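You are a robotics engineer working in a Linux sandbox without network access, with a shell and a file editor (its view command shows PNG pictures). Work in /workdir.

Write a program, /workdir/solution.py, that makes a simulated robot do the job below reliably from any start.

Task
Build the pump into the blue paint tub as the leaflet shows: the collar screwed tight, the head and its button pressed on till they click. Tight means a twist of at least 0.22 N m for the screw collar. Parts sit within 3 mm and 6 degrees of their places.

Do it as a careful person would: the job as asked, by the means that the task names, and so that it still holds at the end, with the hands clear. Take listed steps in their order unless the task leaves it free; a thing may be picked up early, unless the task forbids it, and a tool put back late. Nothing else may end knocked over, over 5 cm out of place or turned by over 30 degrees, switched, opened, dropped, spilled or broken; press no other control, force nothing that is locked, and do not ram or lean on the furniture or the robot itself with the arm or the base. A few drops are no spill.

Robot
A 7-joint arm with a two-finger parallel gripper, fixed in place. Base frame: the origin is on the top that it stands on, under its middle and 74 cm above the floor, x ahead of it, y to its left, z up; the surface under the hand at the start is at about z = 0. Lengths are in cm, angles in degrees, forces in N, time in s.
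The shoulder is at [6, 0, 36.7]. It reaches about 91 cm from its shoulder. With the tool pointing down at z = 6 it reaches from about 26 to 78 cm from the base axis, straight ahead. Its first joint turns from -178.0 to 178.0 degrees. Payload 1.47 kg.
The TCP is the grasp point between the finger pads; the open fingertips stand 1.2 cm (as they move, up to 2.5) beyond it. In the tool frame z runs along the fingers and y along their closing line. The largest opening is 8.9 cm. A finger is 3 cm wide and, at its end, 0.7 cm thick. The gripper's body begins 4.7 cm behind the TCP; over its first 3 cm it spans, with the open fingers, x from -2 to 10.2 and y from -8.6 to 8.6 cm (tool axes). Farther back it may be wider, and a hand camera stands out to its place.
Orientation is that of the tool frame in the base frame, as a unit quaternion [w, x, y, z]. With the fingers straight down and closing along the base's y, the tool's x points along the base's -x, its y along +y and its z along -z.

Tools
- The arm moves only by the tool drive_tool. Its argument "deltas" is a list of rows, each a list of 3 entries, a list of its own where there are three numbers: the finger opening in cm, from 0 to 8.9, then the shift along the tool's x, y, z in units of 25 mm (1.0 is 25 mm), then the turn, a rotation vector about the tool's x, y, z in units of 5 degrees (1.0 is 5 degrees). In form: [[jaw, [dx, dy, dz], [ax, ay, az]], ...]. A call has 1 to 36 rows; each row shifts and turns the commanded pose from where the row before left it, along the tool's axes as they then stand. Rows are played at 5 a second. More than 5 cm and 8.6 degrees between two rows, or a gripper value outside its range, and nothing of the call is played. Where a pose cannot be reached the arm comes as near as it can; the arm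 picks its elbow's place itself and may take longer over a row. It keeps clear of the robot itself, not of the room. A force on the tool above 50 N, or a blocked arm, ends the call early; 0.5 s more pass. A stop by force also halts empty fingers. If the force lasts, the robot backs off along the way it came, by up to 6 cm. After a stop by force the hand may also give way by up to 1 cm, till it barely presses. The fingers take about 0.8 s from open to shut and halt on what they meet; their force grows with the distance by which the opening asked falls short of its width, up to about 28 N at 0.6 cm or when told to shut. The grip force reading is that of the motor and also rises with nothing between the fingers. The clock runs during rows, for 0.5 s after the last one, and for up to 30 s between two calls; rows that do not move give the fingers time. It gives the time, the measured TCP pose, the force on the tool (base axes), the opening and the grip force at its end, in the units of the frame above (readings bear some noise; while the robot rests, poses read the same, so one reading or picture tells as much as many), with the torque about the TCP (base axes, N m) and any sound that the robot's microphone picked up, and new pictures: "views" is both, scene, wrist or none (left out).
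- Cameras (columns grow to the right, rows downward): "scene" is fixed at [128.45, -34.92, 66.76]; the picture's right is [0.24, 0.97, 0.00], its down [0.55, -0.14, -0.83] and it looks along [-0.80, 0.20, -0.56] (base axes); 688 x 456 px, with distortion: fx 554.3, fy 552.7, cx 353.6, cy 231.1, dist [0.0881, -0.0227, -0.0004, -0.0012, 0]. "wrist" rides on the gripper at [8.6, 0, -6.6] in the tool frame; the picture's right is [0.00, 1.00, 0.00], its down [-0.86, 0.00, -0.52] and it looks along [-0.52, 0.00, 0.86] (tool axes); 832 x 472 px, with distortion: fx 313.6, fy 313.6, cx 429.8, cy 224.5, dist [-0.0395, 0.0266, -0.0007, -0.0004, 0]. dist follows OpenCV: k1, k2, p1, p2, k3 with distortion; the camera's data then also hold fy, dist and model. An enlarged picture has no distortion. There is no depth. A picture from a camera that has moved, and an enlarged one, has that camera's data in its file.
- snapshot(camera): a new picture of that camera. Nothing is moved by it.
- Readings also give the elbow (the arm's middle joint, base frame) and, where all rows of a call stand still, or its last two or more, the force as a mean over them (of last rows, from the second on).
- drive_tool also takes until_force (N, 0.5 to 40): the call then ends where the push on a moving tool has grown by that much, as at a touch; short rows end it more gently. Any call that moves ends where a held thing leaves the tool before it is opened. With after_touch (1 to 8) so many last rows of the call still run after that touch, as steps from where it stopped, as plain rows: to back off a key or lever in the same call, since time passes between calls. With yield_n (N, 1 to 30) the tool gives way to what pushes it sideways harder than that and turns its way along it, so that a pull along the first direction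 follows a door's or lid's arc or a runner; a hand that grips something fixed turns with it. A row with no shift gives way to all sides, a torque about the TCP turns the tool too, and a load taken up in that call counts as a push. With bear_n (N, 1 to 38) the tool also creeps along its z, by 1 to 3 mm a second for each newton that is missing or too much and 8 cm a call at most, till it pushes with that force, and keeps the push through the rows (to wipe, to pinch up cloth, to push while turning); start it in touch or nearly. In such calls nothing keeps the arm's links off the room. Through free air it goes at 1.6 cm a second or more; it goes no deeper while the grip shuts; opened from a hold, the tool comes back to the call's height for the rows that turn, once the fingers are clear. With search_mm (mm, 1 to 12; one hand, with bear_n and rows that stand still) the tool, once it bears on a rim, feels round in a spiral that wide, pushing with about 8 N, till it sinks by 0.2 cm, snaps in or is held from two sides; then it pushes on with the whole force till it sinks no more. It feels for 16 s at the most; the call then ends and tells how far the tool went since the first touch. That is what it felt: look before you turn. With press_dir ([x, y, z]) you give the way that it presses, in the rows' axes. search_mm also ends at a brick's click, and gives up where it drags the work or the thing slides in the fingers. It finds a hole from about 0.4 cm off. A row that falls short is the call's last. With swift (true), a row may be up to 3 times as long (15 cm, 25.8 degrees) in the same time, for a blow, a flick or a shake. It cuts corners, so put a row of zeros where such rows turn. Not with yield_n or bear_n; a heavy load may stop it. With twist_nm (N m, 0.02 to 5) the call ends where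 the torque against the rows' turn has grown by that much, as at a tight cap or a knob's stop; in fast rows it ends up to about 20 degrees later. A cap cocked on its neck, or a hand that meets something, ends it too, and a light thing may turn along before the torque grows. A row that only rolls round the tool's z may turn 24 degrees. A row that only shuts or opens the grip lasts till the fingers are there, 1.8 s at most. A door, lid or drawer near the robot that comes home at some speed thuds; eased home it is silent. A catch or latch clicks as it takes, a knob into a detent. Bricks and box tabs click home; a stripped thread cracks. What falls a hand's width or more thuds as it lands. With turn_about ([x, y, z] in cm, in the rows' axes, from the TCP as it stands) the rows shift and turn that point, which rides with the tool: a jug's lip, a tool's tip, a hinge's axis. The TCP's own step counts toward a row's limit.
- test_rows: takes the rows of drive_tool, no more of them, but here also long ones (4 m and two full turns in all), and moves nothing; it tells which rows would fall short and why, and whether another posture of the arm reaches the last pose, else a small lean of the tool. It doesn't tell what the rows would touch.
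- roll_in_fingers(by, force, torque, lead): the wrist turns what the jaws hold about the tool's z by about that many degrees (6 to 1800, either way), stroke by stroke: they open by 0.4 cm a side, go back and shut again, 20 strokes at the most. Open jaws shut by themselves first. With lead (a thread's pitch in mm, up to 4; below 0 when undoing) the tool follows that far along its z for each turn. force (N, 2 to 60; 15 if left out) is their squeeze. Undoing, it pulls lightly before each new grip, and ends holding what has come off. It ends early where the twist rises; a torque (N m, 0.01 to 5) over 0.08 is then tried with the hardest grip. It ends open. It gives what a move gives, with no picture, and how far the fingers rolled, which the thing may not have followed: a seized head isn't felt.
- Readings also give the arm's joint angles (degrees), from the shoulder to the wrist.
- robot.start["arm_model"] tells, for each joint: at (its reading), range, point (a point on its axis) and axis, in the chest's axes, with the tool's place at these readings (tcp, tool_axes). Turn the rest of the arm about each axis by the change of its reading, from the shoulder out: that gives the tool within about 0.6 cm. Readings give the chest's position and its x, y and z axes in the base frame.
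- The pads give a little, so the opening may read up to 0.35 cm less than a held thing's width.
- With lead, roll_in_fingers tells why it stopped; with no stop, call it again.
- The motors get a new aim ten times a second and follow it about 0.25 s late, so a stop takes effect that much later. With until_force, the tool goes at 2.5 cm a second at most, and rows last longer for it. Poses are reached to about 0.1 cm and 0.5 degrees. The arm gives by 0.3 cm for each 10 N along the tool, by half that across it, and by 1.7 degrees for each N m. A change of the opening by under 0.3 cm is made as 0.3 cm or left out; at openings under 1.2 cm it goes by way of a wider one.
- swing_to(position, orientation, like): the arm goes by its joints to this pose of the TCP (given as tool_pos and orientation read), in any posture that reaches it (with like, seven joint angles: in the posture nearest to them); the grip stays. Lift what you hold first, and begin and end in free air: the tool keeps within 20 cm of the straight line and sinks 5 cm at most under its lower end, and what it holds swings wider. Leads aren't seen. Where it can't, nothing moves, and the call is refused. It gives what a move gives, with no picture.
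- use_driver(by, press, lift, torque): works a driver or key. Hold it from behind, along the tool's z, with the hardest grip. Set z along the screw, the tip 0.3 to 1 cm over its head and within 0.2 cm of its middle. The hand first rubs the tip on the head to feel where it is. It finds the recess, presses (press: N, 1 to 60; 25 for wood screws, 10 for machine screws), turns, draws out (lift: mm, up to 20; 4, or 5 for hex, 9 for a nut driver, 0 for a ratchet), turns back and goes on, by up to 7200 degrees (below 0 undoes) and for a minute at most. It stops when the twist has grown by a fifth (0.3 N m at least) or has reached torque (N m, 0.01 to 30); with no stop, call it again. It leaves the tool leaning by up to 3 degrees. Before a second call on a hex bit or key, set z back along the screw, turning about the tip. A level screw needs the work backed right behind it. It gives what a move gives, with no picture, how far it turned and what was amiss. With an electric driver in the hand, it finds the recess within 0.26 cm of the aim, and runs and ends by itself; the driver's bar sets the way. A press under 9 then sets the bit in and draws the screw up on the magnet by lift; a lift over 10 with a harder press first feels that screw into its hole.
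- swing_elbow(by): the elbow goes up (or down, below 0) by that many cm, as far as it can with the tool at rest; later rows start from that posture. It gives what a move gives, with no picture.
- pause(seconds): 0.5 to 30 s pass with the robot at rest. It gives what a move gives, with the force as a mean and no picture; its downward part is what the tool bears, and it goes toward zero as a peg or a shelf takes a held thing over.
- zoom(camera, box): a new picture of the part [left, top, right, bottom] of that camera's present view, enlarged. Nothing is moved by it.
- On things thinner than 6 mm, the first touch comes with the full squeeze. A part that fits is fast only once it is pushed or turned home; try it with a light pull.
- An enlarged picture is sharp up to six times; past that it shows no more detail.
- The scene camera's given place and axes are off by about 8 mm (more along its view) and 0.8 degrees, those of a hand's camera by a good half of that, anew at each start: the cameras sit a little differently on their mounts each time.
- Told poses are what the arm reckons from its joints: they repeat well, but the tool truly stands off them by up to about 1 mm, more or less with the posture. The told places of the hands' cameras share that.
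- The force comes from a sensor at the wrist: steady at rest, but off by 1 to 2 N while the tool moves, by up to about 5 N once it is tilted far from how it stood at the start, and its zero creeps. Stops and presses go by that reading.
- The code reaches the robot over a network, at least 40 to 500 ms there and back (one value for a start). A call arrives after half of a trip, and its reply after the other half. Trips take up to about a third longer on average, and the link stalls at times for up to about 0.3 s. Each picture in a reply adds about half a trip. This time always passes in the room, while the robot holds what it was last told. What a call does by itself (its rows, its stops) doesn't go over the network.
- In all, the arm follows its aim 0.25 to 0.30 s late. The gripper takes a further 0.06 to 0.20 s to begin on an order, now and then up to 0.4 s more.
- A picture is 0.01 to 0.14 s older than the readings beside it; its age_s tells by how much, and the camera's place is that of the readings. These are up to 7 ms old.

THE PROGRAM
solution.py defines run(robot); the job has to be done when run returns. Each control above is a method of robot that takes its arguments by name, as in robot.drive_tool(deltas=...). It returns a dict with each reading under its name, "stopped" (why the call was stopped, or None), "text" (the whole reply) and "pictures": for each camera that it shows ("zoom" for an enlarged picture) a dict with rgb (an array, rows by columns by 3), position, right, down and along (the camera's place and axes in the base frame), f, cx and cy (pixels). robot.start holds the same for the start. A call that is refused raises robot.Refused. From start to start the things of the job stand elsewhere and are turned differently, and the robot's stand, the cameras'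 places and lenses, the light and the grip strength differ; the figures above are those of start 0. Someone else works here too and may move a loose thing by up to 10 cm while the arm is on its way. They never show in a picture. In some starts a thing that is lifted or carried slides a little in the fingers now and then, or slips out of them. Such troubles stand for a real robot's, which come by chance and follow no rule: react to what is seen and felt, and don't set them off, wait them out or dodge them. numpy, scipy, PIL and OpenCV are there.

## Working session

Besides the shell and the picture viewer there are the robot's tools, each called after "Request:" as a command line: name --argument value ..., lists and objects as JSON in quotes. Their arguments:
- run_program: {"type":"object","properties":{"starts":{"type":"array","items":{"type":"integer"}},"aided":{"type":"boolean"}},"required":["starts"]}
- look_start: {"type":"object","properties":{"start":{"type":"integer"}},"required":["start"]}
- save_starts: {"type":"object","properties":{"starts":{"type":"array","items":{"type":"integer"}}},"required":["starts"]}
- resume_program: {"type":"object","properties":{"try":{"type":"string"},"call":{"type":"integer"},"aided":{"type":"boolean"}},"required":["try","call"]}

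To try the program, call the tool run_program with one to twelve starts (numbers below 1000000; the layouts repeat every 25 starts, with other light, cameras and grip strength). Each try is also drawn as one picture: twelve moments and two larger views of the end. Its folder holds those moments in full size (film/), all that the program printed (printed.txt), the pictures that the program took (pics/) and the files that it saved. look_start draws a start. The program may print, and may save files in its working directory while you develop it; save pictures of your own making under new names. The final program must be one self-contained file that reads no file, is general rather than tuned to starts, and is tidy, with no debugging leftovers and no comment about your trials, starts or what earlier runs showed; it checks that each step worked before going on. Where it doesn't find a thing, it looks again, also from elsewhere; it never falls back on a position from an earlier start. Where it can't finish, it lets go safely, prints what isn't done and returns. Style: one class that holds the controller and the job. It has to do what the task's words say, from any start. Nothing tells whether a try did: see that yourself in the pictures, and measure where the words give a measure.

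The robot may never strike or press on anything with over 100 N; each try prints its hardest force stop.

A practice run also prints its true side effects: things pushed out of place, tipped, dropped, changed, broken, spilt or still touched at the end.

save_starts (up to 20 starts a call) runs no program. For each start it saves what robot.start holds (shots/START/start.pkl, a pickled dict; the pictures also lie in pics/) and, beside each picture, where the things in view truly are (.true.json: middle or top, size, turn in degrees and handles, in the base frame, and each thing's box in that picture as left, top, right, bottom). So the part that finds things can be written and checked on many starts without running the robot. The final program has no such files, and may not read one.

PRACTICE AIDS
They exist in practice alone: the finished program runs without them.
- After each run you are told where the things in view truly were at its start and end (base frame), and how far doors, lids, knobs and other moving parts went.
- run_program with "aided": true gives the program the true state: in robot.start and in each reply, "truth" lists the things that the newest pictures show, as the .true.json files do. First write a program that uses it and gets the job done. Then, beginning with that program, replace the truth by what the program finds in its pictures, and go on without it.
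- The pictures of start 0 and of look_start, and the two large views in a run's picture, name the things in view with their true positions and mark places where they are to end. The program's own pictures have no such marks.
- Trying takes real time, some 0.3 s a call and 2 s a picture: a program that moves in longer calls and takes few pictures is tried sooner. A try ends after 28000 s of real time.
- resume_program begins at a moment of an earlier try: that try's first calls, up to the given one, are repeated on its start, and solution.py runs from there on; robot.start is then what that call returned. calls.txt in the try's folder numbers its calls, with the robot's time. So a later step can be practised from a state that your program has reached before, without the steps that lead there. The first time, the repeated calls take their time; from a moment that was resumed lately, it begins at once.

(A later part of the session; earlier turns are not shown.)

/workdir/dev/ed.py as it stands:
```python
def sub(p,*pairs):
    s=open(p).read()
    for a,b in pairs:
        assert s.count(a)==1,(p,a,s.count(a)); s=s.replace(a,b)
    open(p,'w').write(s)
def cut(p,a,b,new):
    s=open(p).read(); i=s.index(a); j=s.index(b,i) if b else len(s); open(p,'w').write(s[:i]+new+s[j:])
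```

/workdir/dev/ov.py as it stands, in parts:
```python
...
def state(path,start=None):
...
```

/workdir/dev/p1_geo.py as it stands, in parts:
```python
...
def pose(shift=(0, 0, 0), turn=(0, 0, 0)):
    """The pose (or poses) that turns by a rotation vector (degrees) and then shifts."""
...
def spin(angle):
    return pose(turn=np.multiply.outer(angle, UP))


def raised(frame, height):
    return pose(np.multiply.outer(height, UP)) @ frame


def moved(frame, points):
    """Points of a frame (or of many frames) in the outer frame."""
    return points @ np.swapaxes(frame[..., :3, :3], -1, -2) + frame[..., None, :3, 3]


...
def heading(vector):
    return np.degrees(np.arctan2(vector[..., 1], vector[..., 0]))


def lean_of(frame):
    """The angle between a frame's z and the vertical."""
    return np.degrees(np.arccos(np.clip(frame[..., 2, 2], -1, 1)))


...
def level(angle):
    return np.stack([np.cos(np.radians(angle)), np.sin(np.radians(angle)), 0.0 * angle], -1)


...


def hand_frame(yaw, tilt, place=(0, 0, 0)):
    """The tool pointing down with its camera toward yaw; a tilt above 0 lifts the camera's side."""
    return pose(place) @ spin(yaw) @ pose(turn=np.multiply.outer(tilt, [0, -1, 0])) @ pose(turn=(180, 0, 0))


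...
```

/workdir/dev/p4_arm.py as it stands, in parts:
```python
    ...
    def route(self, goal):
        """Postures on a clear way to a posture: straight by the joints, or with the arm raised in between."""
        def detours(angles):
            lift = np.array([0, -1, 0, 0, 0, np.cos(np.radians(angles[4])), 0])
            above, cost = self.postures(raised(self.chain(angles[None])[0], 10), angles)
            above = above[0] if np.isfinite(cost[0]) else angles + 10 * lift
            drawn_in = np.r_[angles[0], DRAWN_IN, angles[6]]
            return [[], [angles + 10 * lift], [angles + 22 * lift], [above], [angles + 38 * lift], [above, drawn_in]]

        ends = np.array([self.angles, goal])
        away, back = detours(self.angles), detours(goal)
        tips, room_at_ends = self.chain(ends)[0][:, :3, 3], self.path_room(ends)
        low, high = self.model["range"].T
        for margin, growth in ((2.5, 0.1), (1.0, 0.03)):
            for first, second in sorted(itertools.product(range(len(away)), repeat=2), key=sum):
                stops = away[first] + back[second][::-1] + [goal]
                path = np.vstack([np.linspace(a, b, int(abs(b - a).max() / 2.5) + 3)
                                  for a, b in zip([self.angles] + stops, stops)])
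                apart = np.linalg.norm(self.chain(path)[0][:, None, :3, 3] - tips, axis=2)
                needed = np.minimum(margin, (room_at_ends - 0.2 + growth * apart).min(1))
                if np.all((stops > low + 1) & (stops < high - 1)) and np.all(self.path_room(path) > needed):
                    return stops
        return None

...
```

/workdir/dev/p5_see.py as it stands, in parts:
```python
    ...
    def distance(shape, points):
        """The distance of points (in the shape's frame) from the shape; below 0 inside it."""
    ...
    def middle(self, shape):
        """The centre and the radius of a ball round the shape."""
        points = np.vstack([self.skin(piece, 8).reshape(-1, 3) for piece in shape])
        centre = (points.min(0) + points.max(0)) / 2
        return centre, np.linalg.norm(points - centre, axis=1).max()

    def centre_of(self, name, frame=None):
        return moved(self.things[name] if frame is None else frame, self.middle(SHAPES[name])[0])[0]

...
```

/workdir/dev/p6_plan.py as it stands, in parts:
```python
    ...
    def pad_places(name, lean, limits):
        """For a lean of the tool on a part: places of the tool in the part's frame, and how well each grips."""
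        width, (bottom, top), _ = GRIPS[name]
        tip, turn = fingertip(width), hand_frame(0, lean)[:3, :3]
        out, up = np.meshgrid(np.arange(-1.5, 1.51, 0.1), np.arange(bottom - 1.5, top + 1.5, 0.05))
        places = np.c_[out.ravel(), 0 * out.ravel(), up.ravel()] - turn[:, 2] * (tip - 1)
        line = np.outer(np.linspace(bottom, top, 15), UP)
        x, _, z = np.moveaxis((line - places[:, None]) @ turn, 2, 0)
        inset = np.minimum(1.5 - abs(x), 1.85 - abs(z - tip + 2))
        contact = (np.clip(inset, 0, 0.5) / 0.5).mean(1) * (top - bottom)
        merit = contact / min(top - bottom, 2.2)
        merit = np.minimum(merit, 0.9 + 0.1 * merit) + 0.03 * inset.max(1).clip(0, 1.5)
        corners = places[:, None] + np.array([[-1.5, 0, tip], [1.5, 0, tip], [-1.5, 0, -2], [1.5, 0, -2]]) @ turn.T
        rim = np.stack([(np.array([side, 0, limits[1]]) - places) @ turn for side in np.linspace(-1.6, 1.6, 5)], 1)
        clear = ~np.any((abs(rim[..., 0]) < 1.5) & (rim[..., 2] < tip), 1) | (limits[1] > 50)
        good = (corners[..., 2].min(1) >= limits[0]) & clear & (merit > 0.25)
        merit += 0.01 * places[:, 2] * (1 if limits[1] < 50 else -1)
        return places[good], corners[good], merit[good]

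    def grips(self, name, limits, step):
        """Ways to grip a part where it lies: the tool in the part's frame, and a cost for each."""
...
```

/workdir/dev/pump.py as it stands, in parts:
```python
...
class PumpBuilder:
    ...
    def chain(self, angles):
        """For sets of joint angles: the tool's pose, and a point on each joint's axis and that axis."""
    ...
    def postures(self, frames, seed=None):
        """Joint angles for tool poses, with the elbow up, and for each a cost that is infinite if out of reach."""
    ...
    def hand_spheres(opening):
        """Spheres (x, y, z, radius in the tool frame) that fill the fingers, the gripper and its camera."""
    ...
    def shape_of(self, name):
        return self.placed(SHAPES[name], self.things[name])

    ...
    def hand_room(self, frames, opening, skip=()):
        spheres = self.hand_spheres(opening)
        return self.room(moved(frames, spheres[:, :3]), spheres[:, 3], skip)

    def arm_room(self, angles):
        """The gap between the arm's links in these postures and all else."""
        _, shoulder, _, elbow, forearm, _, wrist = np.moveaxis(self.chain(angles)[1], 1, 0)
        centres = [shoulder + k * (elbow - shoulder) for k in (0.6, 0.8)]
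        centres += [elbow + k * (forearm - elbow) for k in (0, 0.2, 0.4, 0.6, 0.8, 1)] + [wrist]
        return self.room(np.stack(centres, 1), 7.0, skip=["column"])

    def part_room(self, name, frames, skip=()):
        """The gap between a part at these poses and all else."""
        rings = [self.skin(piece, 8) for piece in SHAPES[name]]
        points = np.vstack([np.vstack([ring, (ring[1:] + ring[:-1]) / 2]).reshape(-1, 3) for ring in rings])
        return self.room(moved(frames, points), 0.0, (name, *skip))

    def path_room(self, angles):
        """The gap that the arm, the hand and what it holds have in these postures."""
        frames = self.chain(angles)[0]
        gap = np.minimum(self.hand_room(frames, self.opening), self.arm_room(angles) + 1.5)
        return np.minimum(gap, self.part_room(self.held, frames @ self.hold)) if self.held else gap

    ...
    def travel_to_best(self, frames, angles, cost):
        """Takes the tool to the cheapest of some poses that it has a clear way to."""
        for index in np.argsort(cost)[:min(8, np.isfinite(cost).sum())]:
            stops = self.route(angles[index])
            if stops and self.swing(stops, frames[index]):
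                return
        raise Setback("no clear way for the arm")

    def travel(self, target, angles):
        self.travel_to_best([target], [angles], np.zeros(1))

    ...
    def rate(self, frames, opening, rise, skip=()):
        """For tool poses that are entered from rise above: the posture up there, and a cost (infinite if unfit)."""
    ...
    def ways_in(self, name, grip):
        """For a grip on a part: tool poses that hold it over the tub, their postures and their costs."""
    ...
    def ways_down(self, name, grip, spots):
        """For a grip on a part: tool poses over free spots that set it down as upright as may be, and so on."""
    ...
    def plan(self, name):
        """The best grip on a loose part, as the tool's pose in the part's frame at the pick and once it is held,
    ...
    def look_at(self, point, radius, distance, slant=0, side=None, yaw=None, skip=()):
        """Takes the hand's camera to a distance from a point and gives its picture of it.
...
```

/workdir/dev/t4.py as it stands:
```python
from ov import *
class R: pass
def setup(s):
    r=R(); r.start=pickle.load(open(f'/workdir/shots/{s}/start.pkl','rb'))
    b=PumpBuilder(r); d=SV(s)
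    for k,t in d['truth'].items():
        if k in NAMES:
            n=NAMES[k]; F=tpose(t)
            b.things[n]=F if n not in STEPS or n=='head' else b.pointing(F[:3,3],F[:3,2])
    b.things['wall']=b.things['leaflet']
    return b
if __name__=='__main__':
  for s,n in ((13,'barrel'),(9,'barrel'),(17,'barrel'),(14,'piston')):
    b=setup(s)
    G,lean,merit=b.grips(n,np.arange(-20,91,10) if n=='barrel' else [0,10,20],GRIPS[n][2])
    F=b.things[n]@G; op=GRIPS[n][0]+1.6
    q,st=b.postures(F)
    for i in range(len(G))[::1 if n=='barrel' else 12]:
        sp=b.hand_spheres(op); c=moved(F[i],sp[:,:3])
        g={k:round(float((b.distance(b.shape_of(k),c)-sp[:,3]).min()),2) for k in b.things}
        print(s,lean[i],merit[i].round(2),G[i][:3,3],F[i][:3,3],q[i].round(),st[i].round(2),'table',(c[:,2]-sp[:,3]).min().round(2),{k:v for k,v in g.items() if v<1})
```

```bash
            if self.felt()[2] < 2:
                break
            self.nudge(self.felt() * [0.012, 0.012, 0.04])

    def over_stack(self, name, height, opening, yaws=np.arange(0, 360, 15.0)):
        """Takes the hand over a built part, with the wrist free to roll; gives the tool's pose at a height there."""
        place = self.things[name][:3, 3] * [1, 1, 0] + height * UP
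        frames = hand_frame(yaws, 0, place)
        angles, cost = self.rate(frames, opening, RISE, STEPS)
        self.set_fingers(opening)
        self.travel_to_best(raised(frames, RISE), angles, cost + (angles[:, 6] / 40) ** 2)
        target = frames[abs(wrapped(yaws - heading(self.tool[:3, 0]))).argmin()]
        self.settle(raised(target, RISE))
        return target

    def screw_collar(self):
        """Rolls the collar down its thread, stroke by stroke, and twists it tight where it stops."""
        opening, height = GRIPS["collar"][0] + 1.4, self.things["collar"][2, 3]
        target = raised(self.over_stack("collar", height + 3.3, opening), -height)
        if self.glide(raised(target, height), until_force=6):
            raise Setback("the fingers met something beside the collar")
        tight = False
        for _ in range(14):
            self.settle(raised(target, height))
            reply = self.note(self.robot.roll_in_fingers(by=120, force=15, torque=0.12, lead=10 * PITCH))
            self.report("rolled", reply)  # dev
            height = max(height - PITCH * reply["fingers rolled"] / 360, FASTENED["collar"] - 0.15)
            if "twist" in str(reply["stopped"]) and height < FASTENED["collar"] + 0.5:
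                self.settle(raised(target, height))
                tight = self.twist_tight()
                self.set_fingers(opening)
            if tight:
                break
        self.glide(raised(self.tool, RISE), 6)
        if not tight:
            raise Setback("the collar did not come tight")

    def twist_tight(self):
        """Twists the collar, bearing on it so that the tub stays put; tells whether it took the torque."""
        self.tare()
        slack, twist = self.reading["torque"][2], 0.0
        self.set_fingers(0)
        for _ in range(20):
            push = self.felt()[2]
            roll = 0 if push < 7 else 1 if twist > 0.1 else 3
            self.nudge(self.felt() * [0.008, 0.008, 0] - np.clip((12 - push) / 30, -0.1, 0.2) * UP, roll)
            twist = min(self.reading["torque"][2], self.note(self.robot.pause(seconds=0.5))["torque"][2]) - slack
            self.report("twist", twist, push)  # dev
            if twist > TIGHT:
                break
        self.ease_off()
        return twist > TIGHT

    def press_home(self, name):
        """Presses on the head or the button with the fingertips, ever harder, till it clicks."""
        opening = 1.2 if name == "head" else 0.0
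        target = self.over_stack(name, FASTENED[name] + self.top_of(name) + fingertip(opening), opening)
        self.settle(raised(target, 1.8))
        self.tare()
        self.lower(raised(target, -0.8), HARDEST)
        self.ease_off()
        self.glide(raised(target, RISE))
        if not self.clicked:
            raise Setback(f"the {name} did not click")

    def aim_spout(self):
        """Looks whether the spout stands over the middle of the label, and turns the head till it does."""
        for _ in range(4):
            self.follow_tub()
            self.label = self.label_heading()
            head = self.things["head"]
            view = self.look_at(self.centre_of("head"), 7, 24, skip=[*STEPS, "tub"])
            options = [self.measure(SHAPES["head"], head @ spin(turn), [view], [0.3, 0.3, 0.05, 1, 1, 8], 0.5,
                                    self.screens("head")) for turn in np.arange(0, 360, 12.0)]
            frame, shown = max(options, key=lambda option: option[1])
            off = wrapped(self.label - heading(frame[:3, 0]))
            self.report("spout", frame, shown, off, view)  # dev
            if shown < 0.5:
                raise Setback("the spout was not seen")
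            self.things["head"] = frame
            if abs(off) < 2.5:
                return
            width, (bottom, _), _ = GRIPS["head"]
            target = self.over_stack("head", FASTENED["head"] + bottom + fingertip(width), width + SPREAD,
                                     heading(frame[:3, 0]) + np.array([0, 180]))
            if self.glide(target, until_force=6):
                raise Setback("the fingers met something beside the head")
            self.set_fingers(0)
            self.glide(self.tool @ spin(-np.clip(off, -60, 60)), twist_nm=0.4)
            self.set_fingers(width + SPREAD)
            self.glide(raised(self.tool, RISE), 6)
        raise Setback("the spout does not stay over the middle of the label")

    # The job

    def back_off(self):
        """After a setback: up from whatever is near, and no part left in the fingers."""
        for _ in range(3):
            with contextlib.suppress(Setback, self.robot.Refused):
                self.width = self.reading["gripper_width"]
                if self.held and self.width < 0.5:
                    self.lost[self.held] = self.things.pop(self.held)[:3, 3]
                    self.held = None
                if not self.held and self.opening == 0:
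                    self.set_fingers(self.width + SPREAD)
                if self.path_room(self.angles[None])[0] < 4:
                    self.glide(raised(self.tool, RISE + 2), 6, until_force=15)
                if self.held:
                    self.set_down()
                return

    def fetch(self, name):
        """Picks a part up in a grip in which it can go in; if it lies badly for that, sets it down elsewhere first."""
        for _ in range(5):
            self.locate(name)
            *grip, direct = self.plan(name)
            self.pick(name, *grip)
            if direct:
                return
            self.set_down()
        raise Setback(f"no grip on the {name} lets it go in")

    def build_in(self, name):
        """One attempt at a step of the leaflet."""
        self.follow_tub()
        loose = LEVELS[name][0]
        heights = np.arange(FASTENED.get(name, loose), loose + 0.1, 0.5)
        if not (self.near_seat and self.in_place(name, heights)):
            self.near_seat = self.clicked = False
            if name == "head":
                self.label = self.label_heading()
            if not self.held:
                self.fetch(name)
            self.put_in(name)
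            if not self.in_place(name, heights if self.clicked else heights[::-1]):
                self.lost[name] = self.things.pop(name)[:3, 3]
                raise Setback(f"the {name} is not seen in its place")
        if name in FASTENED:
            if name == "collar":
                self.screw_collar()
            elif not self.clicked:
                self.press_home(name)
            if not self.in_place(name, [FASTENED[name]]):
                raise Setback(f"the {name} is not seen all the way down")
        self.built.append(name)

    def persist(self, step, *arguments):
        """Does a step, with a new attempt after each setback; tells whether it came off."""
        for _ in range(ATTEMPTS):
            try:
                step(*arguments)
                return True
            except (Setback, self.robot.Refused) as setback:
                print(f"setback: {setback}")
                self.back_off()
        return False

    def build(self):
        """Does the whole job; gives what is not done."""
        if not self.persist(self.survey):
            return ["nothing is built in"]
        for name in STEPS:
            self.tried, self.near_seat, self.clicked = [], False, False
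            if not self.persist(self.build_in, name):
                return [f"the {part} is not built in" for part in STEPS if part not in self.built]
        return [] if self.persist(self.aim_spout) else ["the spout is not over the middle of the label"]


def run(robot):
    undone = PumpBuilder(robot).build()
    print("Not done: " + "; ".join(undone) if undone else "The pump is built in.")
E
python3 - <<'E'
from ed import *
sub('p0_head.py',('import itertools\n','import contextlib\nimport itertools\n'))
sub('p1_geo.py',('def hand_frame','''def grid(*values):
    """All combinations of some values, as one flat array for each."""
    return [each.ravel() for each in np.meshgrid(*values)]


def hand_frame'''))
sub('p2_shapes.py',('LABEL_HALF = 84\n','''# For the parts that end deep in the barrel: the radii and the height at which they show from above.
IN_BORE = {"ball": ((0.3, 0.4, 0.5), 7.3), "spring": ((0.95, 1.0, 1.05), 8.55)}
MOUTH = 15.45
PITCH = 0.4
ATTEMPTS = 7
LABEL_HALF = 84
'''))
cut('p2_shapes.py','LOOKS = {','\n\n',None or '''LOOKS = {
    "tub": ("blue", 12, (0,)), "well rack": ("green", 7, (0,)), "head": ("white", 3.8, (0, 90, 180, 270)),
    "peg rack": ("green", 7, (0,)), "barrel": ("white", 2.9, (84.6,)), "collar": ("black", 5, (0, 90, 180)),
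    "bush": ("grey", 3.5, (0, 53, 180)), "piston": ("yellow", 1.6, (0, 94)), "sleeve": ("red", 2.4, (0, 90)),
    "button": ("blue", 2.8, (0, 180)), "spring": ("steel", 2.2, (0, 90)), "ball": ("steel", 1.3, (0,)),
}''') if False else None
s=open('p2_shapes.py').read(); i=s.index('LOOKS = {')
open('p2_shapes.py','w').write(s[:i]+'''LOOKS = {
    "tub": ("blue", 12, (0,)), "well rack": ("green", 7, (0,)), "head": ("white", 3.8, (0, 90, 180, 270)),
    "peg rack": ("green", 7, (0,)), "barrel": ("white", 2.9, (84.6,)), "collar": ("black", 5, (0, 90, 180)),
    "bush": ("grey", 3.5, (0, 53, 180)), "piston": ("yellow", 1.6, (0, 94)), "sleeve": ("red", 2.4, (0, 90)),
    "button": ("blue", 2.8, (0, 180)), "spring": ("steel", 2.2, (0, 90)), "ball": ("steel", 1.3, (0,)),
}
''')
sub('p5_see.py',('''    def outline(self''','''    def centre_of(self, name, frame=None):
        return moved(self.things[name] if frame is None else frame, self.middle(SHAPES[name])[0])[0]

    def top_of(self, name):
        return self.skin(SHAPES[name][0])[..., 2].max()

    def outline(self'''))
sub('p5_spot.py',('x, y, yaw = (each.ravel() for each in np.meshgrid(shifts, shifts, turns))','x, y, yaw = grid(shifts, shifts, turns)'),
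('if name not in (*skip, "wall")','if name not in (*skip, "wall", "column")'))
sub('p6_plan.py',('turns, reaches = (each.ravel() for each in np.meshgrid(np.arange(-180, 180, 6.0), np.arange(34, 65, 5)))','turns, reaches = grid(np.arange(-90, 91, 6.0), np.arange(34, 65, 5))'),
('yaws, tilts = (each.ravel() for each in np.meshgrid(np.arange(0, 360, 30), np.arange(-40, 66, 5)))','yaws, tilts = grid(np.arange(0, 360, 30), np.arange(-40, 66, 5))'),
('''            kind = tuple(grip[:3 if name == "head" else 3][0 if name == "head" else 2:].ravel().round(2))
''','''            kind = tuple((grip if name == "head" else grip[2]).ravel().round(2))
'''),
('''    def options(self, name, limits, step, rolls, spots):
''','''    def options(self, name, limits, step, rolls, spots):
        """Grips that can be reached and then taken on to the tub, or to one of the spots; each with its cost first."""
'''))
E
cat > log.py <<'E'
import sys; sys.path.insert(0,'/workdir/dev')
from ov import *
import pump, traceback, builtins
OUT=None
def say(*a,**k):
    global OUT
    if OUT is None: OUT=open('log.txt','w')
    builtins.print(*a,**k,file=OUT); OUT.flush()
class Tap:
    def __init__(s,r,b): s.r=r; s.b=b; s.start=r.start; s.Refused=r.Refused
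    def __getattr__(s,k):
        f=getattr(s.r,k)
        def g(**kw):
            s.b.before(k,kw)
            try: out=f(**kw)
            except s.r.Refused as e: say('   REFUSED',k,str(e)[:60],s.b.angles.round(),np.round(kw.get('like',0)),np.round(kw.get('position',0))); raise
            s.b.calls+=1; s.b.tr(out)
            if out.get('stopped') and ('until_force' not in kw or 'left' in out['stopped']): say('   STOPPED',k,out['stopped'],out['tool_pos'],out['force'])
            if out.get('heard'): say('   heard',out['heard'],k)
            return out
        return g
class Log(PumpBuilder):
    def __init__(s,robot):
        s.truth={}; s.calls=0; s.n=0; s.t0=time.time(); s.tr(robot.start); super().__init__(Tap(robot,s))
        pickle.dump({k:v for k,v in robot.start.items()},open('start.pkl','wb'))
        def pr(*a): say(s.stamp(),'!!',*a); builtins.print(s.stamp(),*a)
        pump.print=pr
    def before(s,k,kw): pass
    def tr(s,r):
        for t in r.get('truth',[]) or []:
            if t['name'] in NAMES:
                n=NAMES[t['name']]
                if n in s.truth and n!=getattr(s,'now',None) and n not in getattr(s,'built',[])[1:] and np.linalg.norm(np.subtract(t['centre'],s.truth[n]['centre']))>1: say('   MOVED',n,s.truth[n]['centre'],t['centre'],s.truth[n]['yaw'],t['yaw'],s.calls)
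                s.truth[n]=t
    def err(s,n,F):
        if n not in s.truth: return ''
        T=tpose(s.truth[n])
        if n=='head': T=pose(s.truth[n]['centre'],(0,0,s.truth[n]['yaw']-90))@pose(turn=(0,s.truth[n]['tilt'],0))@pose((-3.15,0,-1.8))
        d=s.centre_of(n,F)-s.centre_of(n,T)
        return 'err %s lean %.0f/%.0f'%(d,lean_of(F),s.truth[n]['tilt'])+(' yaw %.1f'%wrapped(heading(F[:3,0])-heading(T[:3,0])) if n not in STEPS and n!='tub' or n=='head' else '')
    def keep(s,tag,views,shapes):
        s.n+=1
        ims=[draw(s,v,shapes) for v in views] if tag!='survey' else []
        for k,im in enumerate(ims): cv2.imwrite('v%03d_%s_%d.jpg'%(s.n,tag,k),im)
        slim=[{k:(v[k] if k!='rgb' else None) for k in('camera','told','f','centre','hand','rgb')}|{'raw':v['raw']} for v in views]
        pickle.dump(dict(views=slim,things=dict(s.things),mounts=dict(s.mounts),truth=dict(s.truth),tool=s.tool,hold=s.hold,held=s.held,built=list(s.built),angles=s.angles,opening=s.opening,label=s.label,width=s.width,calls=s.calls),open('v%03d_%s.pkl'%(s.n,tag),'wb'))
    def view_of(s,c,p): return dict(super().view_of(c,p),raw=p['rgb'])
    def stamp(s): return '[%d|%.0f|%.0f|v%d]'%(s.calls,s.reading['time_s'],time.time()-s.t0,s.n+1)
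    def stack_shape(s): return [p for n in s.built if n not in IN_BORE for p in s.shape_of(n)]
    def report(s,k,*a):
        r=s.reading
        if k in STEPS:
            score,found,close=a; found=sorted(found,key=lambda x:-x[1])
            say(s.stamp(),'locate',k,'%.2f'%score,['%.2f@%.0f'%(x[1],lean_of(x[0])) for x in found],found[0][0][:3,3],s.err(k,found[0][0]))
            s.keep('loc_'+k,[close],[s.placed(SHAPES[k],found[0][0])])
        elif k=='pick':
            n,F,v=a; say(s.stamp(),'pick',n,'sup %.2f'%s.support(SHAPES[n],F,[v],s.screens(n)),'d %.2f'%np.linalg.norm(s.centre_of(n,F)-s.centre_of(n)),s.err(n,F),'tool lean %.0f'%(180-lean_of(s.tool))); s.keep('pick_'+n,[v],[s.placed(SHAPES[n],F)])
        elif k=='stack':
            say('   stack',[v['camera'] for v in a[2]],a[0][:2,3],'%.2f'%a[1],s.err('tub',a[0]@s.things['tub'])[:24])
            if a[1]<.4: s.keep('stack',a[2],[s.placed(s.stack_shape(),a[0])])
        elif k=='held':
            n,F,sh,V=a; u=s.seat_under(n)[0]; d=np.linalg.inv(s.tool)@F
            say(s.stamp(),'held',n,'sup',['%.2f'%s.support(SHAPES[n],F,[v],s.screens(n)) for v in V],s.err(n,F),'slid',s.centre_of(n,d)-s.centre_of(n,s.hold),turn_between(s.hold,d).round(1),'|',u,s.err(u,s.things[u]))
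            s.keep('held_'+n,V,[s.placed(SHAPES[n],F),s.stack_shape()])
        elif k=='entry': say('   entry',a[1][:2],'z %.2f'%s.things[a[0]][2,3],s.felt(),r['stopped'] and 'stop')
        elif k=='lowered': say('   lowered z %.2f want %.2f'%(s.things[a[0]][2,3],a[1]),s.felt(),r['stopped'] and 'stop')
        elif k=='seated':
            n,F,sh,V=a; say(s.stamp(),'seated',n,'%.2f'%sh,F[:3,3]-s.things['tub'][:3,3]*[1,1,0],s.err(n,F)); s.keep('seat_'+n,V,[s.placed(SHAPES[n],F)])
        elif k=='bore': say(s.stamp(),'bore',a[0],'sup %.2f share %.2f'%a[1:3]); s.keep('bore_'+a[0],[a[3]],[])
        elif k=='spout': say(s.stamp(),'spout sup %.2f off %.1f'%a[1:3],s.err('head',a[0])); s.keep('spout',[a[3]],[s.placed(SHAPES['head'],a[0])])
        elif k=='rolled': say('   rolled',r.get('fingers rolled'),r.get('strokes'),(r['stopped'] or '')[:20],r['tool_pos'],s.angles[6])
        elif k=='twist': say('   tw %.2f/%.0f'%a,end='')
        elif k=='press': say(' %.2f/%.0f'%(s.tool[2,3],s.felt()[2]),end='')
        elif k=='tuned': say(s.stamp(),'tuned',np.round(a[0],2))
        else: say('   ',k,*a)
    def survey(s):
        super().survey(); say(s.stamp(),'survey',len(s.overviews),'views; mounts',*[np.r_[m[:3,3],turn_between(pose(),m)] for m in s.mounts.values()])
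        for n in ('tub','leaflet',*RACKS,*STEPS):
            if n not in s.things: say('   ',n,'MISSING')
            elif n in s.truth and (np.linalg.norm(s.centre_of(n)-s.centre_of(n,tpose(s.truth[n])))>.8 or n=='tub'): say('   ',n,s.err(n,s.things[n]))
        s.keep('survey',s.overviews,[])
    def label_heading(s):
        h=super().label_heading(); say(s.stamp(),'label %.1f'%h,'err %.1f'%wrapped(h-s.truth['tub']['yaw']+90) if s.truth else ''); return h
    def build_in(s,n):
        s.now=n; say(s.stamp(),'==',n); s.keep('begin_'+n,[],[]); super().build_in(n)
    def seated(s,n,h):
        ok=super().seated(n,h)
        if not ok: say('   NOT SEATED',h)
        return ok
    def travel_to_best(s,f,a,c):
        try: super().travel_to_best(f,a,c)
        except Setback as e:
            if 'no clear' in str(e):
                say(s.stamp(),'NOWAY finite',np.isfinite(c).sum(),'from',s.angles.round(),sys._getframe(1).f_code.co_name); s.keep('noway',[],[]); pickle.dump((f,a,c),open('v%03d_noway_goals.pkl'%s.n,'wb'))
            raise
    def plan(s,n):
        t=time.time(); s.keep('plan_'+n,[],[]); p=super().plan(n); say('   plan',n,'direct' if p[3] else 'REGRASP','lean %.0f'%(180-lean_of(p[1])),p[1][:3,3],'%.1fs'%(time.time()-t)); return p
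def run(robot,cls=Log):
    b=cls(robot)
    try: left=b.build(); pump.print('DONE' if not left else left)
    except Exception: pump.print(traceback.format_exc())
def resumed(robot,path,cls=Log):
    d=os.path.dirname(path); st=pickle.load(open(d+'/start.pkl','rb'))
    class R:
        start=st; Refused=robot.Refused
        def __getattr__(s,k): return getattr(robot,k)
    b=cls(R()); D=pickle.load(open(path,'rb'))
    for k in('things','mounts','hold','held','built','truth','label','opening','width'): setattr(b,k,D[k])
    b.overviews=state(glob.glob(d+'/v*_survey.pkl')[0])[1]
    b.note(b.robot.pause(seconds=.5)); return b
E
sed -i 's/^import time,pickle/import time,pickle,glob,os/' ov.py
python3 - <<'E'
from ed import *
sub('ov.py',("""    b=PumpBuilder(Fake(k if os.path.exists(f'/workdir/shots/{k}') else 0)); d=pickle.load(open(path,'rb'))
""","""    f=Fake(k if os.path.exists(f'/workdir/shots/{k}') else 0); sp=os.path.dirname(path)+'/start.pkl'
    if os.path.exists(sp): f.start=pickle.load(open(sp,'rb'))
    b=PumpBuilder(f); d=pickle.load(open(path,'rb')); b.things['column']=pose(); d['things'].setdefault('column',pose())
"""))
E
OMP_NUM_THREADS=1 python3 -c "import log; print('ok')"; cat t7.py | head -30; ls t*.py; grep -l "\.plan(" t*.py
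```

```text
ok
from t4 import *
b=setup(19); n='spring'; P=b.things[n]
res=[]
for roll in (0,10,-10,20,-20):
  for h in (2.0,3.0):
    yaw,lean=[x.ravel() for x in np.meshgrid(np.arange(0,360,7.5),np.arange(-75,76,5.))]
    F=hand_frame(yaw,lean,P[:3,3]+[0,0,h])@pose(turn=(roll,0,0))@pose((0,0,-(fingertip(2)-.9)))
    op=2.9
    q,st=b.postures(F); ok=np.isfinite(st); F,q,yaw,lean=F[ok],q[ok],yaw[ok],lean[ok]; ar=b.arm_room(q); hr=b.hand_room(F,op,skip=['spring'])
    for i in np.argsort(-np.minimum(hr,ar))[:2]:
        sp=b.hand_spheres(op); c=moved(F[i],sp[:,:3])
        g={k:(round(float((b.distance(b.shape_of(k),c)-sp[:,3]).min()),2),sp[(b.distance(b.shape_of(k),c)-sp[:,3]).argmin()].round(1).tolist()) for k in b.things if k!=n}
        print(roll,h,'lean',lean[i],'yaw',yaw[i],q[i].round(),'arm',ar[i].round(1),'hand',hr[i].round(2),{k:v for k,v in g.items() if v[0]<1})
t1.py
t10.py
t11.py
t12.py
t13.py
t14.py
t15.py
t16.py
t17.py
t18.py
t2.py
t3.py
t4.py
t5.py
t6.py
t7.py
t8.py
t9.py
```

```bash
cd /workdir/dev; cat > t19.py <<'E'
from t4 import *
import sys
def sim(s):
    b=setup(s); out=[]; b.zoom_on=lambda *a: None
    b.free_spots_real=b.free_spots
    def spots():
        turns, reaches = grid(np.arange(-90, 91, 6.0), np.arange(34, 65, 5)); sp = reaches[:, None] * level(turns)
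        gaps = {name: b.distance(b.shape_of(name), sp + 2 * UP) for name in b.things if name != b.held}
        room = np.min([gap - 8 * (name in ("tub", "leaflet", "wall", "stand")) for name, gap in gaps.items()], 0)
        far=np.linalg.norm(sp-b.things['tub'][:3,3],axis=1)
        return sp[np.argsort(-(np.minimum(room, 14)- 0.05 * abs(reaches - 48)-(far>45)*9))[:3]]
    b.free_spots=spots
    stat=[]
    def swing(stops,target):
        stat.append(len(stops)); b.angles=stops[-1]; b.tool=target
        if b.held: b.things[b.held]=b.tool@b.hold
        return True
    b.swing=swing
    b.label=heading(b.things['tub'][:3,0])-90; tub=b.things['tub'][:3,3]
    for n in STEPS:
        if n not in b.things: continue
        try:
            c=b.centre_of(n); b.look_at(c*[1,1,0],15,38,skip=STEPS); F=b.things.pop(n); b.look_at(c,3,20+b.middle(SHAPES[n])[1],32); b.things[n]=F
            pick,grip,ang,direct=b.plan(n); b.opening=GRIPS[n][0]+SPREAD
            b.travel(raised(b.things[n]@pick,RISE),ang); b.held=n; b.hold=np.linalg.inv(grip); b.opening=0
            tag='%s%.0f'%(n[:3],180-lean_of(b.tool))
            if direct: b.travel_to_best(*b.ways_in(n,grip))
            else: b.travel_to_best(*b.ways_down(n,grip,spots())); tag+='R'
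            out.append(tag)
        except Setback as e: out.append('**%s:%s**'%(n,e))
        b.held=None; b.opening=GRIPS[n][0]+SPREAD; b.things[n]=pose(tub+FASTENED.get(n,LEVELS[n][0])*UP)@spin(b.label); b.built.append(n)
        if n=='collar':
            fr=hand_frame(np.arange(0,360,15.),0,tub+17.9*UP); a,c=b.rate(fr,6.8,RISE,STEPS); b.travel_to_best(raised(fr,RISE),a,c+(a[:,6]/40)**2); out.append('j7 %.0f'%b.angles[6])
            b.look_at(tub+9*UP,20,45,0,skip=[*STEPS,'tub']); b.look_at(tub+9*UP,20,34,25,skip=[*STEPS,'tub'])
    print(s,*out,np.bincount(stat),flush=True)
for s in map(int,sys.argv[1:]): sim(s)
E
(OMP_NUM_THREADS=1 python3 t19.py 0 1 2 3 4 5 6 7 8 9 > /tmp/a.txt 2>&1 &  OMP_NUM_THREADS=1 python3 t19.py 10 11 12 13 14 15 16 17 18 19 > /tmp/b.txt 2>&1; wait); cat /tmp/a.txt /tmp/b.txt
```

```text
0 bar9 bal20 spr0 pis0 bus0 col0 j7 2 sle0 hea10 but60 [ 0 26 12  1]
1 **barrel:the barrel can't be gripped where it lies** bal0 spr40 pis10 bus0 col0 j7 -4 sle0 hea10 but0 [ 0 27  9  1]
2 bar15R bal0 spr0 pis0 bus0 col30 j7 2 sle0 hea10 but0 [ 0 26 10  3]
3 bar15R bal0 spr30 pis10 bus0 col0 j7 -3 sle10 hea10 **button:no clear way for the arm** [ 0 26 10  1]
4 bar5 bal0 spr0 pis20 bus10 col0 j7 -4 sle20 hea0 but0 [ 0 29  8  2]
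5 bar5 bal0 spr0 pis10 bus10 col0 j7 -7 sle30 hea0 but0 [ 0 29 10]
6 bar5 bal0 spr0 pis0 bus0 col30 j7 3 sle0 hea30 but0 [ 0 28 10  1]
7 bar5 bal0 spr0 pis0 bus0 col0 j7 5 sle10 hea0 but0 [ 0 30  8  1]
8 bar10 bal20 spr0 pis10 bus20 col0 j7 -3 sle10 hea10 but0 [ 0 30  7  2]
9 bar5 bal0 spr0 pis0 bus20 col10 j7 1 sle40 hea0 but0 [ 0 28 10  1]
10 bar20 bal10 spr10 pis0 bus10 col0 j7 1 sle0 hea0 but60 [ 0 26 10  3]
11 bar15 bal0 spr0 pis10 bus30 col0 j7 6 sle0 hea10 but0 [ 0 28  9  2]
12 bar15 bal20 spr0 pis0 bus30 col0 j7 -7 sle30 hea0 but0 [ 0 28 10  1]
13 bar15 bal0 spr0 pis10 bus0 col0 j7 -5 sle0 hea0 but60 [ 0 27 10  2]
14 bar15 bal0 spr0 pis0 bus0 col0 j7 -3 sle0 hea0 but0 [ 0 27 12]
15 bar20 bal0 spr0 pis20 bus10 col0 j7 -4 sle0 hea0 but0 [ 0 25 12  2]
16 bar5R bal0 spr0 pis20 bus10 col0 j7 6 sle0 hea0 but0 [ 0 30  8  1]
17 bar35R bal0 spr0 pis10 bus0 col0 j7 -3 sle0 hea10 but0 [ 0 25 13  1]
18 bar5R bal0 spr0 pis0 bus0 col0 j7 -5 sle10 hea10 but60 [ 0 26  9  4]
19 bar5 bal0 spr24 pis0 bus10 col30 j7 -1 sle0 hea0 but0 [ 0 27 12]
```

```bash
cd /workdir/dev; sed -i 's/& (merit > 0.25)/\& (merit > 0.2)/' p6_plan.py; cat > t20.py <<'E'
from t4 import *
b,V,T=state('/workdir/runs/016_start1/v004_held_barrel.pkl'); print(b.angles.round(), b.arm_room(b.angles[None]), b.tool[:3,3])
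b,V,T=state('/workdir/runs/016_start1/v003_pick_barrel.pkl'); print(b.angles.round(), b.arm_room(b.angles[None]), b.tool[:3,3])
b=setup(1); n='barrel'
G,c=b.grips(n,GRIPS[n][2],15); F=b.things[n]@G; q,st=b.postures(F)
for i in range(len(G)):
    print('lean %.0f'%(180-lean_of(G[i])),q[i].round(),st[i].round(2),'arm',b.arm_room(q[i][None]).round(1),'hand',b.hand_room(F[i][None],4.5).round(2),'in',b.ways_in(n,G[i])[2].min().round(2))
b=setup(3); print({k:v[:3,3].round() for k,v in b.things.items()}); print(b.things['wall'][:3,1])
E
OMP_NUM_THREADS=1 python3 t20.py; OMP_NUM_THREADS=1 python3 t19.py 0 3 10 13 18
```

```text
[   2.   53.    0.   70.   55.  118. -136.] [8.] [52.68 22.15 28.63]
[ 70.  30.  -0. 121. -10.  28. -96.] [5.55] [24.1  47.25  8.72]
lean 150 [ 82.  55.  -0. 105. -84.  66. -22.] 0.26 arm [-1.4] hand [-5.27] in inf
lean 150 [ 82.  54.  -0. 106. -83.  66. -22.] 0.26 arm [-0.7] hand [-4.48] in inf
lean 140 [ 78.  48.  -0. 109. -81.  55. -27.] 0.25 arm [1.5] hand [-2.46] in inf
lean 140 [ 78.  50.  -0. 109. -82.  55. -26.] 0.25 arm [0.7] hand [-3.27] in inf
lean 130 [ 74.  46.  -0. 111. -78.  45. -33.] 0.23 arm [1.7] hand [-2.33] in inf
lean 130 [ 74.  44.  -0. 112. -77.  45. -34.] 0.23 arm [2.] hand [-2.37] in inf
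lean 120 [ 69.  43.  -0. 112. -70.  36. -43.] 0.19 arm [1.5] hand [-1.93] in inf
lean 120 [ 70.  42.  -0. 113. -69.  36. -44.] 0.19 arm [2.] hand [-1.57] in inf
lean 110 [ 65.  42.  -0. 113. -58.  28. -58.] 0.14 arm [1.7] hand [-1.69] in inf
lean 110 [ 65.  41.  -0. 114. -57.  28. -59.] 0.14 arm [2.1] hand [-1.29] in inf
lean 100 [ 63.  40.  -0. 114. -36.  23. -80.] 0.09 arm [2.6] hand [-1.16] in inf
lean 100 [ 62.  42.  -1. 114. -37.  23. -79.] 0.09 arm [2.2] hand [-1.54] in inf
lean 90 [  61.   42.   -0.  112.  -11.   24. -104.] 0.07 arm [2.6] hand [-1.49] in inf
lean 90 [  61.   41.   -0.  113.  -11.   25. -105.] 0.07 arm [3.] hand [-1.16] in inf
lean 80 [  59.   44.    0.  108.    9.   31. -124.] 0.1 arm [2.8] hand [-1.44] in inf
lean 80 [  59.   43.    0.  108.    9.   32. -124.] 0.1 arm [3.2] hand [-1.12] in 0.75
lean 70 [  56.   45.    0.  102.   20.   42. -135.] 0.13 arm [3.2] hand [-1.02] in 0.65
lean 70 [  56.   46.    0.  102.   20.   41. -135.] 0.13 arm [2.8] hand [-1.37] in 0.65
lean 60 [  53.   50.    0.   95.   27.   52. -142.] 0.15 arm [2.6] hand [-1.4] in 0.54
lean 60 [  53.   49.    0.   95.   27.   53. -142.] 0.15 arm [3.] hand [-1.05] in 0.51
lean 50 [  50.   54.    0.   87.   31.   65. -146.] 0.19 arm [2.5] hand [-1.11] in 0.41
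lean 50 [  50.   55.    0.   87.   32.   64. -146.] 0.19 arm [2.1] hand [-1.55] in 0.48
lean 40 [  47.   61.    0.   77.   35.   76. -148.] 0.23 arm [1.6] hand [-1.61] in 0.39
lean 40 [  47.   61.    0.   77.   35.   76. -148.] 0.23 arm [1.8] hand [-1.37] in 0.35
lean 40 [47. 61.  0. 77. 35. 76. 32.] 0.05 arm [1.8] hand [-1.37] in 0.5
lean 40 [47. 61.  0. 77. 35. 76. 32.] 0.05 arm [1.6] hand [-1.61] in 0.54
lean 50 [50. 55.  0. 87. 32. 64. 34.] 0.04 arm [2.1] hand [-1.55] in 0.64
lean 50 [49. 54.  0. 87. 31. 65. 34.] 0.04 arm [2.6] hand [-1.11] in 0.56
lean 60 [53. 49.  0. 95. 27. 53. 38.] 0.04 arm [3.] hand [-1.05] in 0.62
lean 60 [53. 50.  0. 95. 27. 52. 38.] 0.04 arm [2.6] hand [-1.4] in 0.67
lean 70 [ 56.  46.   0. 102.  20.  41.  45.] 0.03 arm [2.8] hand [-1.37] in 0.76
lean 70 [ 56.  45.   0. 102.  20.  42.  45.] 0.03 arm [3.3] hand [-1.02] in 0.76
lean 80 [ 59.  43.   0. 108.   9.  32.  56.] 0.02 arm [3.2] hand [-1.12] in 0.85
lean 80 [ 59.  44.   0. 108.   9.  31.  56.] 0.02 arm [2.8] hand [-1.44] in 0.76
lean 90 [ 61.  41.  -0. 113. -11.  25.  75.] 0.04 arm [3.] hand [-1.16] in 0.99
lean 90 [ 61.  42.  -0. 112. -11.  24.  76.] 0.04 arm [2.6] hand [-1.49] in 0.82
lean 100 [ 62.  40.  -0. 114. -36.  23. 100.] 0.11 arm [2.6] hand [-1.16] in 1.26
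lean 100 [ 62.  42.  -1. 114. -37.  23. 101.] 0.11 arm [2.2] hand [-1.54] in 1.32
lean 110 [ 65.  42.  -0. 113. -58.  28. 122.] 0.22 arm [1.7] hand [-1.69] in inf
lean 110 [ 65.  41.  -0. 114. -57.  28. 121.] 0.21 arm [2.1] hand [-1.29] in inf
lean 120 [ 69.  43.  -0. 112. -70.  36. 137.] 0.3 arm [1.5] hand [-1.93] in inf
lean 120 [ 70.  42.  -0. 113. -69.  36. 136.] 0.29 arm [2.] hand [-1.57] in inf
lean 130 [ 74.  46.  -0. 111. -78.  45. 147.] 0.39 arm [1.7] hand [-2.28] in inf
lean 130 [ 74.  44.  -0. 112. -77.  45. 146.] 0.38 arm [2.1] hand [-1.89] in inf
lean 140 [ 78.  50.  -0. 109. -82.  55. 154.] 0.61 arm [0.8] hand [-1.94] in inf
lean 140 [ 78.  48.  -0. 109. -81.  55. 153.] 0.58 arm [1.5] hand [-2.34] in inf
lean 150 [ 82.  53.  -0. 106. -83.  66. 158.] 0.81 arm [-0.6] hand [-1.72] in inf
lean 150 [ 82.  55.  -0. 105. -84.  66. 158.] 0.84 arm [-1.4] hand [-1.84] in inf
{'stand': array([0., 0., 0.]), 'column': array([0., 0., 0.]), 'tub': array([48., 21., -0.]), 'barrel': array([17., 40.,  1.]), 'ball': array([58., 37.,  0.]), 'spring': array([71., 44.,  0.]), 'piston': array([33., 14.,  0.]), 'bush': array([70., 14.,  0.]), 'sleeve': array([62., 44.,  0.]), 'collar': array([43., 37.,  0.]), 'head': array([67., 37.,  4.]), 'button': array([51., 37.,  0.]), 'well rack': array([28., 31.,  0.]), 'peg rack': array([67., 29.,  0.]), 'leaflet': array([48., 58.,  0.]), 'wall': array([48., 58.,  0.])}
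[0. 1. 0.]
0 bar9 bal20 spr0 pis0 bus0 col0 j7 2 sle0 hea10 but20 [ 0 26 12  1]
3 bar15R bal0 spr30 pis10 bus0 col0 j7 -3 sle10 hea10 but10 [ 0 27 11  1]
10 bar20 bal10 spr10 pis0 bus10 col0 j7 1 sle0 hea0 but30 [ 0 27 10  2]
13 bar15 bal0 spr0 pis10 bus0 col0 j7 -5 sle0 hea0 but30 [ 0 27 10  2]
18 bar5R bal0 spr0 pis0 bus0 col0 j7 -5 sle10 hea10 **button:no clear way for the arm** [ 0 27  9  2]
```

```bash
cd /workdir/dev; cat > t20.py <<'E'
from t4 import *
b=setup(1); n='barrel'
G,c=b.grips(n,GRIPS[n][2],15); F=b.things[n]@G; sp=b.hand_spheres(4.5); c=moved(F[15],sp[:,:3])
print({k:round(float((b.distance(b.shape_of(k),c)-sp[:,3]).min()),2) for k in b.things}, {k:v[:3,3] for k,v in b.things.items()})
b,V,T=state('/workdir/runs/016_start1/v003_pick_barrel.pkl'); print({k:v[:3,3] for k,v in b.things.items()})
E
OMP_NUM_THREADS=1 python3 t20.py; python3 - <<'E'
s=open('/workdir/dev/t19.py').read()
s=s.replace("except Setback as e: out.append('**%s:%s**'%(n,e))","""except Setback as e:
            out.append('**%s:%s**'%(n,e))
            if os.environ.get('DBG'): import traceback; traceback.print_exc(); print(b.angles.round(),b.path_room(b.angles[None]),b.tool[:3,3],ang.round(),b.path_room(ang[None]),b.arm_room(ang[None]),(b.things[n]@pick)[:3,3])""")
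open('/workdir/dev/t19.py','w').write(s)
E
DBG=1 OMP_NUM_THREADS=1 python3 t19.py 18 2>&1 | grep -v "^    "
```

```text
{'stand': 24.57, 'column': 35.33, 'tub': 15.6, 'barrel': 0.74, 'ball': 18.25, 'spring': 41.4, 'piston': 21.17, 'bush': 12.82, 'sleeve': 43.48, 'collar': 6.67, 'head': 28.13, 'button': 13.95, 'peg rack': 29.74, 'well rack': 1.07, 'leaflet': -0.72, 'wall': 13.3} {'stand': array([0., 0., 0.]), 'column': array([0., 0., 0.]), 'tub': array([51.9, 22.8,  0. ]), 'barrel': array([21.5 , 47.4 ,  0.89]), 'ball': array([19.4 , 25.3 ,  0.05]), 'spring': array([83.7, 28.6,  0. ]), 'piston': array([34.3 , 15.5 ,  0.05]), 'bush': array([51.8, 41.9,  0. ]), 'sleeve': array([74.2,  9.3,  0. ]), 'collar': array([16.7, 48.5,  0. ]), 'head': array([71.16, 33.47,  4.  ]), 'button': array([18.  , 31.8 ,  0.05]), 'peg rack': array([70.5 , 25.5 ,  0.05]), 'well rack': array([28., 31.,  0.]), 'leaflet': array([48.  , 57.7 ,  0.05]), 'wall': array([48.  , 57.7 ,  0.05])}
{'stand': array([0., 0., 0.]), 'tub': array([52.1 , 22.82,  0.02]), 'leaflet': array([48.36, 57.64, -0.  ]), 'wall': array([48.36, 57.64, -0.  ]), 'well rack': array([28.2 , 30.98,  0.  ]), 'head': array([71.31, 33.4 ,  3.93]), 'peg rack': array([70.68, 25.4 , -0.  ]), 'collar': array([16.82, 48.52, -0.01]), 'bush': array([51.97, 41.91, -0.02]), 'piston': array([34.52, 15.42, -0.01]), 'sleeve': array([74.41,  9.3 , -0.02]), 'button': array([18.16, 31.76, -0.01]), 'spring': array([83.94, 28.65,  0.02]), 'ball': array([19.83, 25.09, -0.01]), 'barrel': array([35.43, 46.2 ,  0.83]), 'column': array([0., 0., 0.])}
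Traceback (most recent call last):
  File "/workdir/dev/t19.py", line 27, in sim
  File "/workdir/dev/pump.py", line 407, in travel_to_best
pump.Setback: no clear way for the arm
[ 24.  13.  -0. 147.  43.  30.  44.] [1.43] [37.   18.04  9.69] [ 24.  13.  -0. 147.  43.  30.  44.] [1.43] [1.04] [37.   18.04  3.69]
18 bar5R bal0 spr0 pis0 bus0 col0 j7 -5 sle10 hea10 **button:no clear way for the arm** [ 0 27  9  2]
```

```bash
cd /workdir/dev; cat > t21.py <<'E'
from t4 import *
b=setup(18); tub=b.things['tub'][:3,3]; b.label=heading(b.things['tub'][:3,0])-90
for n in STEPS[:-1]: b.things[n]=pose(tub+FASTENED.get(n,LEVELS[n][0])*UP)@spin(b.label); b.built.append(n)
n='button'; pick,grip,ang,direct=b.plan(n); b.angles=ang; b.tool=raised(b.things[n]@pick,RISE); b.held=n; b.hold=np.linalg.inv(grip); b.opening=0
print(tub,b.label,180-lean_of(grip))
F,A,C=b.ways_in(n,grip)
for i in np.argsort(C)[:8]: print(A[i].round(),C[i].round(2),b.path_room(A[i][None]))
above=b.postures(raised(b.tool[None],10),ang)[0][0]; print(above)
path=np.linspace(ang,above,8); fr=b.chain(path)[0]
print(b.hand_room(fr,0),b.arm_room(path),b.part_room(n,fr@b.hold),fr[:,:3,3])
E
OMP_NUM_THREADS=1 python3 t21.py
```

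```text
[41.8 29.7 -0. ] -95.0 20.0
[ 33.  11.  -0. 109.  15.  74.  42.] 0.47 [1.93]
[ 32.   8.  -0. 114.  19.  69.  54.] 0.49 [1.93]
[ 47.  -1.   0. 127. -25.  52. -88.] 0.53 [1.93]
[  46.   -4.    0.  132.  -25.   45. -103.] 0.54 [1.93]
[ 34.  13.  -0. 105.  11.  78.  30.] 0.56 [1.93]
[ 32.   5.  -0. 119.  22.  63.  66.] 0.6 [1.93]
[ 48.   2.   0. 122. -24.  59. -74.] 0.61 [1.93]
[ 36.  15.  -0. 102.   7.  81.  19.] 0.65 [1.93]
[ 20.94  -5.44  -0.   147.31  28.48  45.08  59.41]
[1.43 1.39 0.76 0.8  0.87 1.22 1.83 2.64] [1.04 1.46 1.81 2.54 3.48 4.39 5.4  6.48] [4.09 3.76 3.54 3.44 3.99 4.9  5.29 4.64] [[37.   18.04  9.69]
 [37.18 18.34 11.18]
 [37.29 18.54 12.66]
 [37.34 18.63 14.12]
 [37.33 18.63 15.56]
 [37.27 18.53 16.97]
 [37.16 18.33 18.34]
 [37.   18.04 19.69]]
```

```bash
cd /workdir/dev; python3 - <<'E'
from ed import *
cut('p4_arm.py','        def detours','        ends =','''        def detours(angles):
            lifted = angles + np.outer([10, 22, 38], [0, -1, 0, 0, 0, np.cos(np.radians(angles[4])), 0])
            tool = self.chain(angles[None])[0][0]
            clear, cost = self.postures(np.array([raised(tool, 10), tool @ pose(-12 * UP)]), angles)
            above, behind = np.where(np.isfinite(cost)[:, None], clear, lifted[0])
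            drawn_in = np.r_[angles[0], DRAWN_IN, angles[6]]
            return [[], [lifted[0]], [lifted[1]], [above], [behind], [lifted[2]], [behind, drawn_in], [above, drawn_in]]

''')
sub('p4_arm.py',('((2.5, 0.1), (1.0, 0.03))','((2.5, 0.1), (1.2, 0.03), (0.5, 0.0))'))
E
OMP_NUM_THREADS=1 python3 t19.py 18 3; cat ../solution.py
```

```text
18 bar5R bal0 spr0 pis0 bus0 col0 j7 -5 sle10 hea10 but20 [ 0 27  9  3]
3 bar15R bal0 spr30 pis10 bus0 col0 j7 -3 sle10 hea10 but10 [ 0 27 11  1]
import sys; sys.path.insert(0,'/workdir/dev')
from log import run
```

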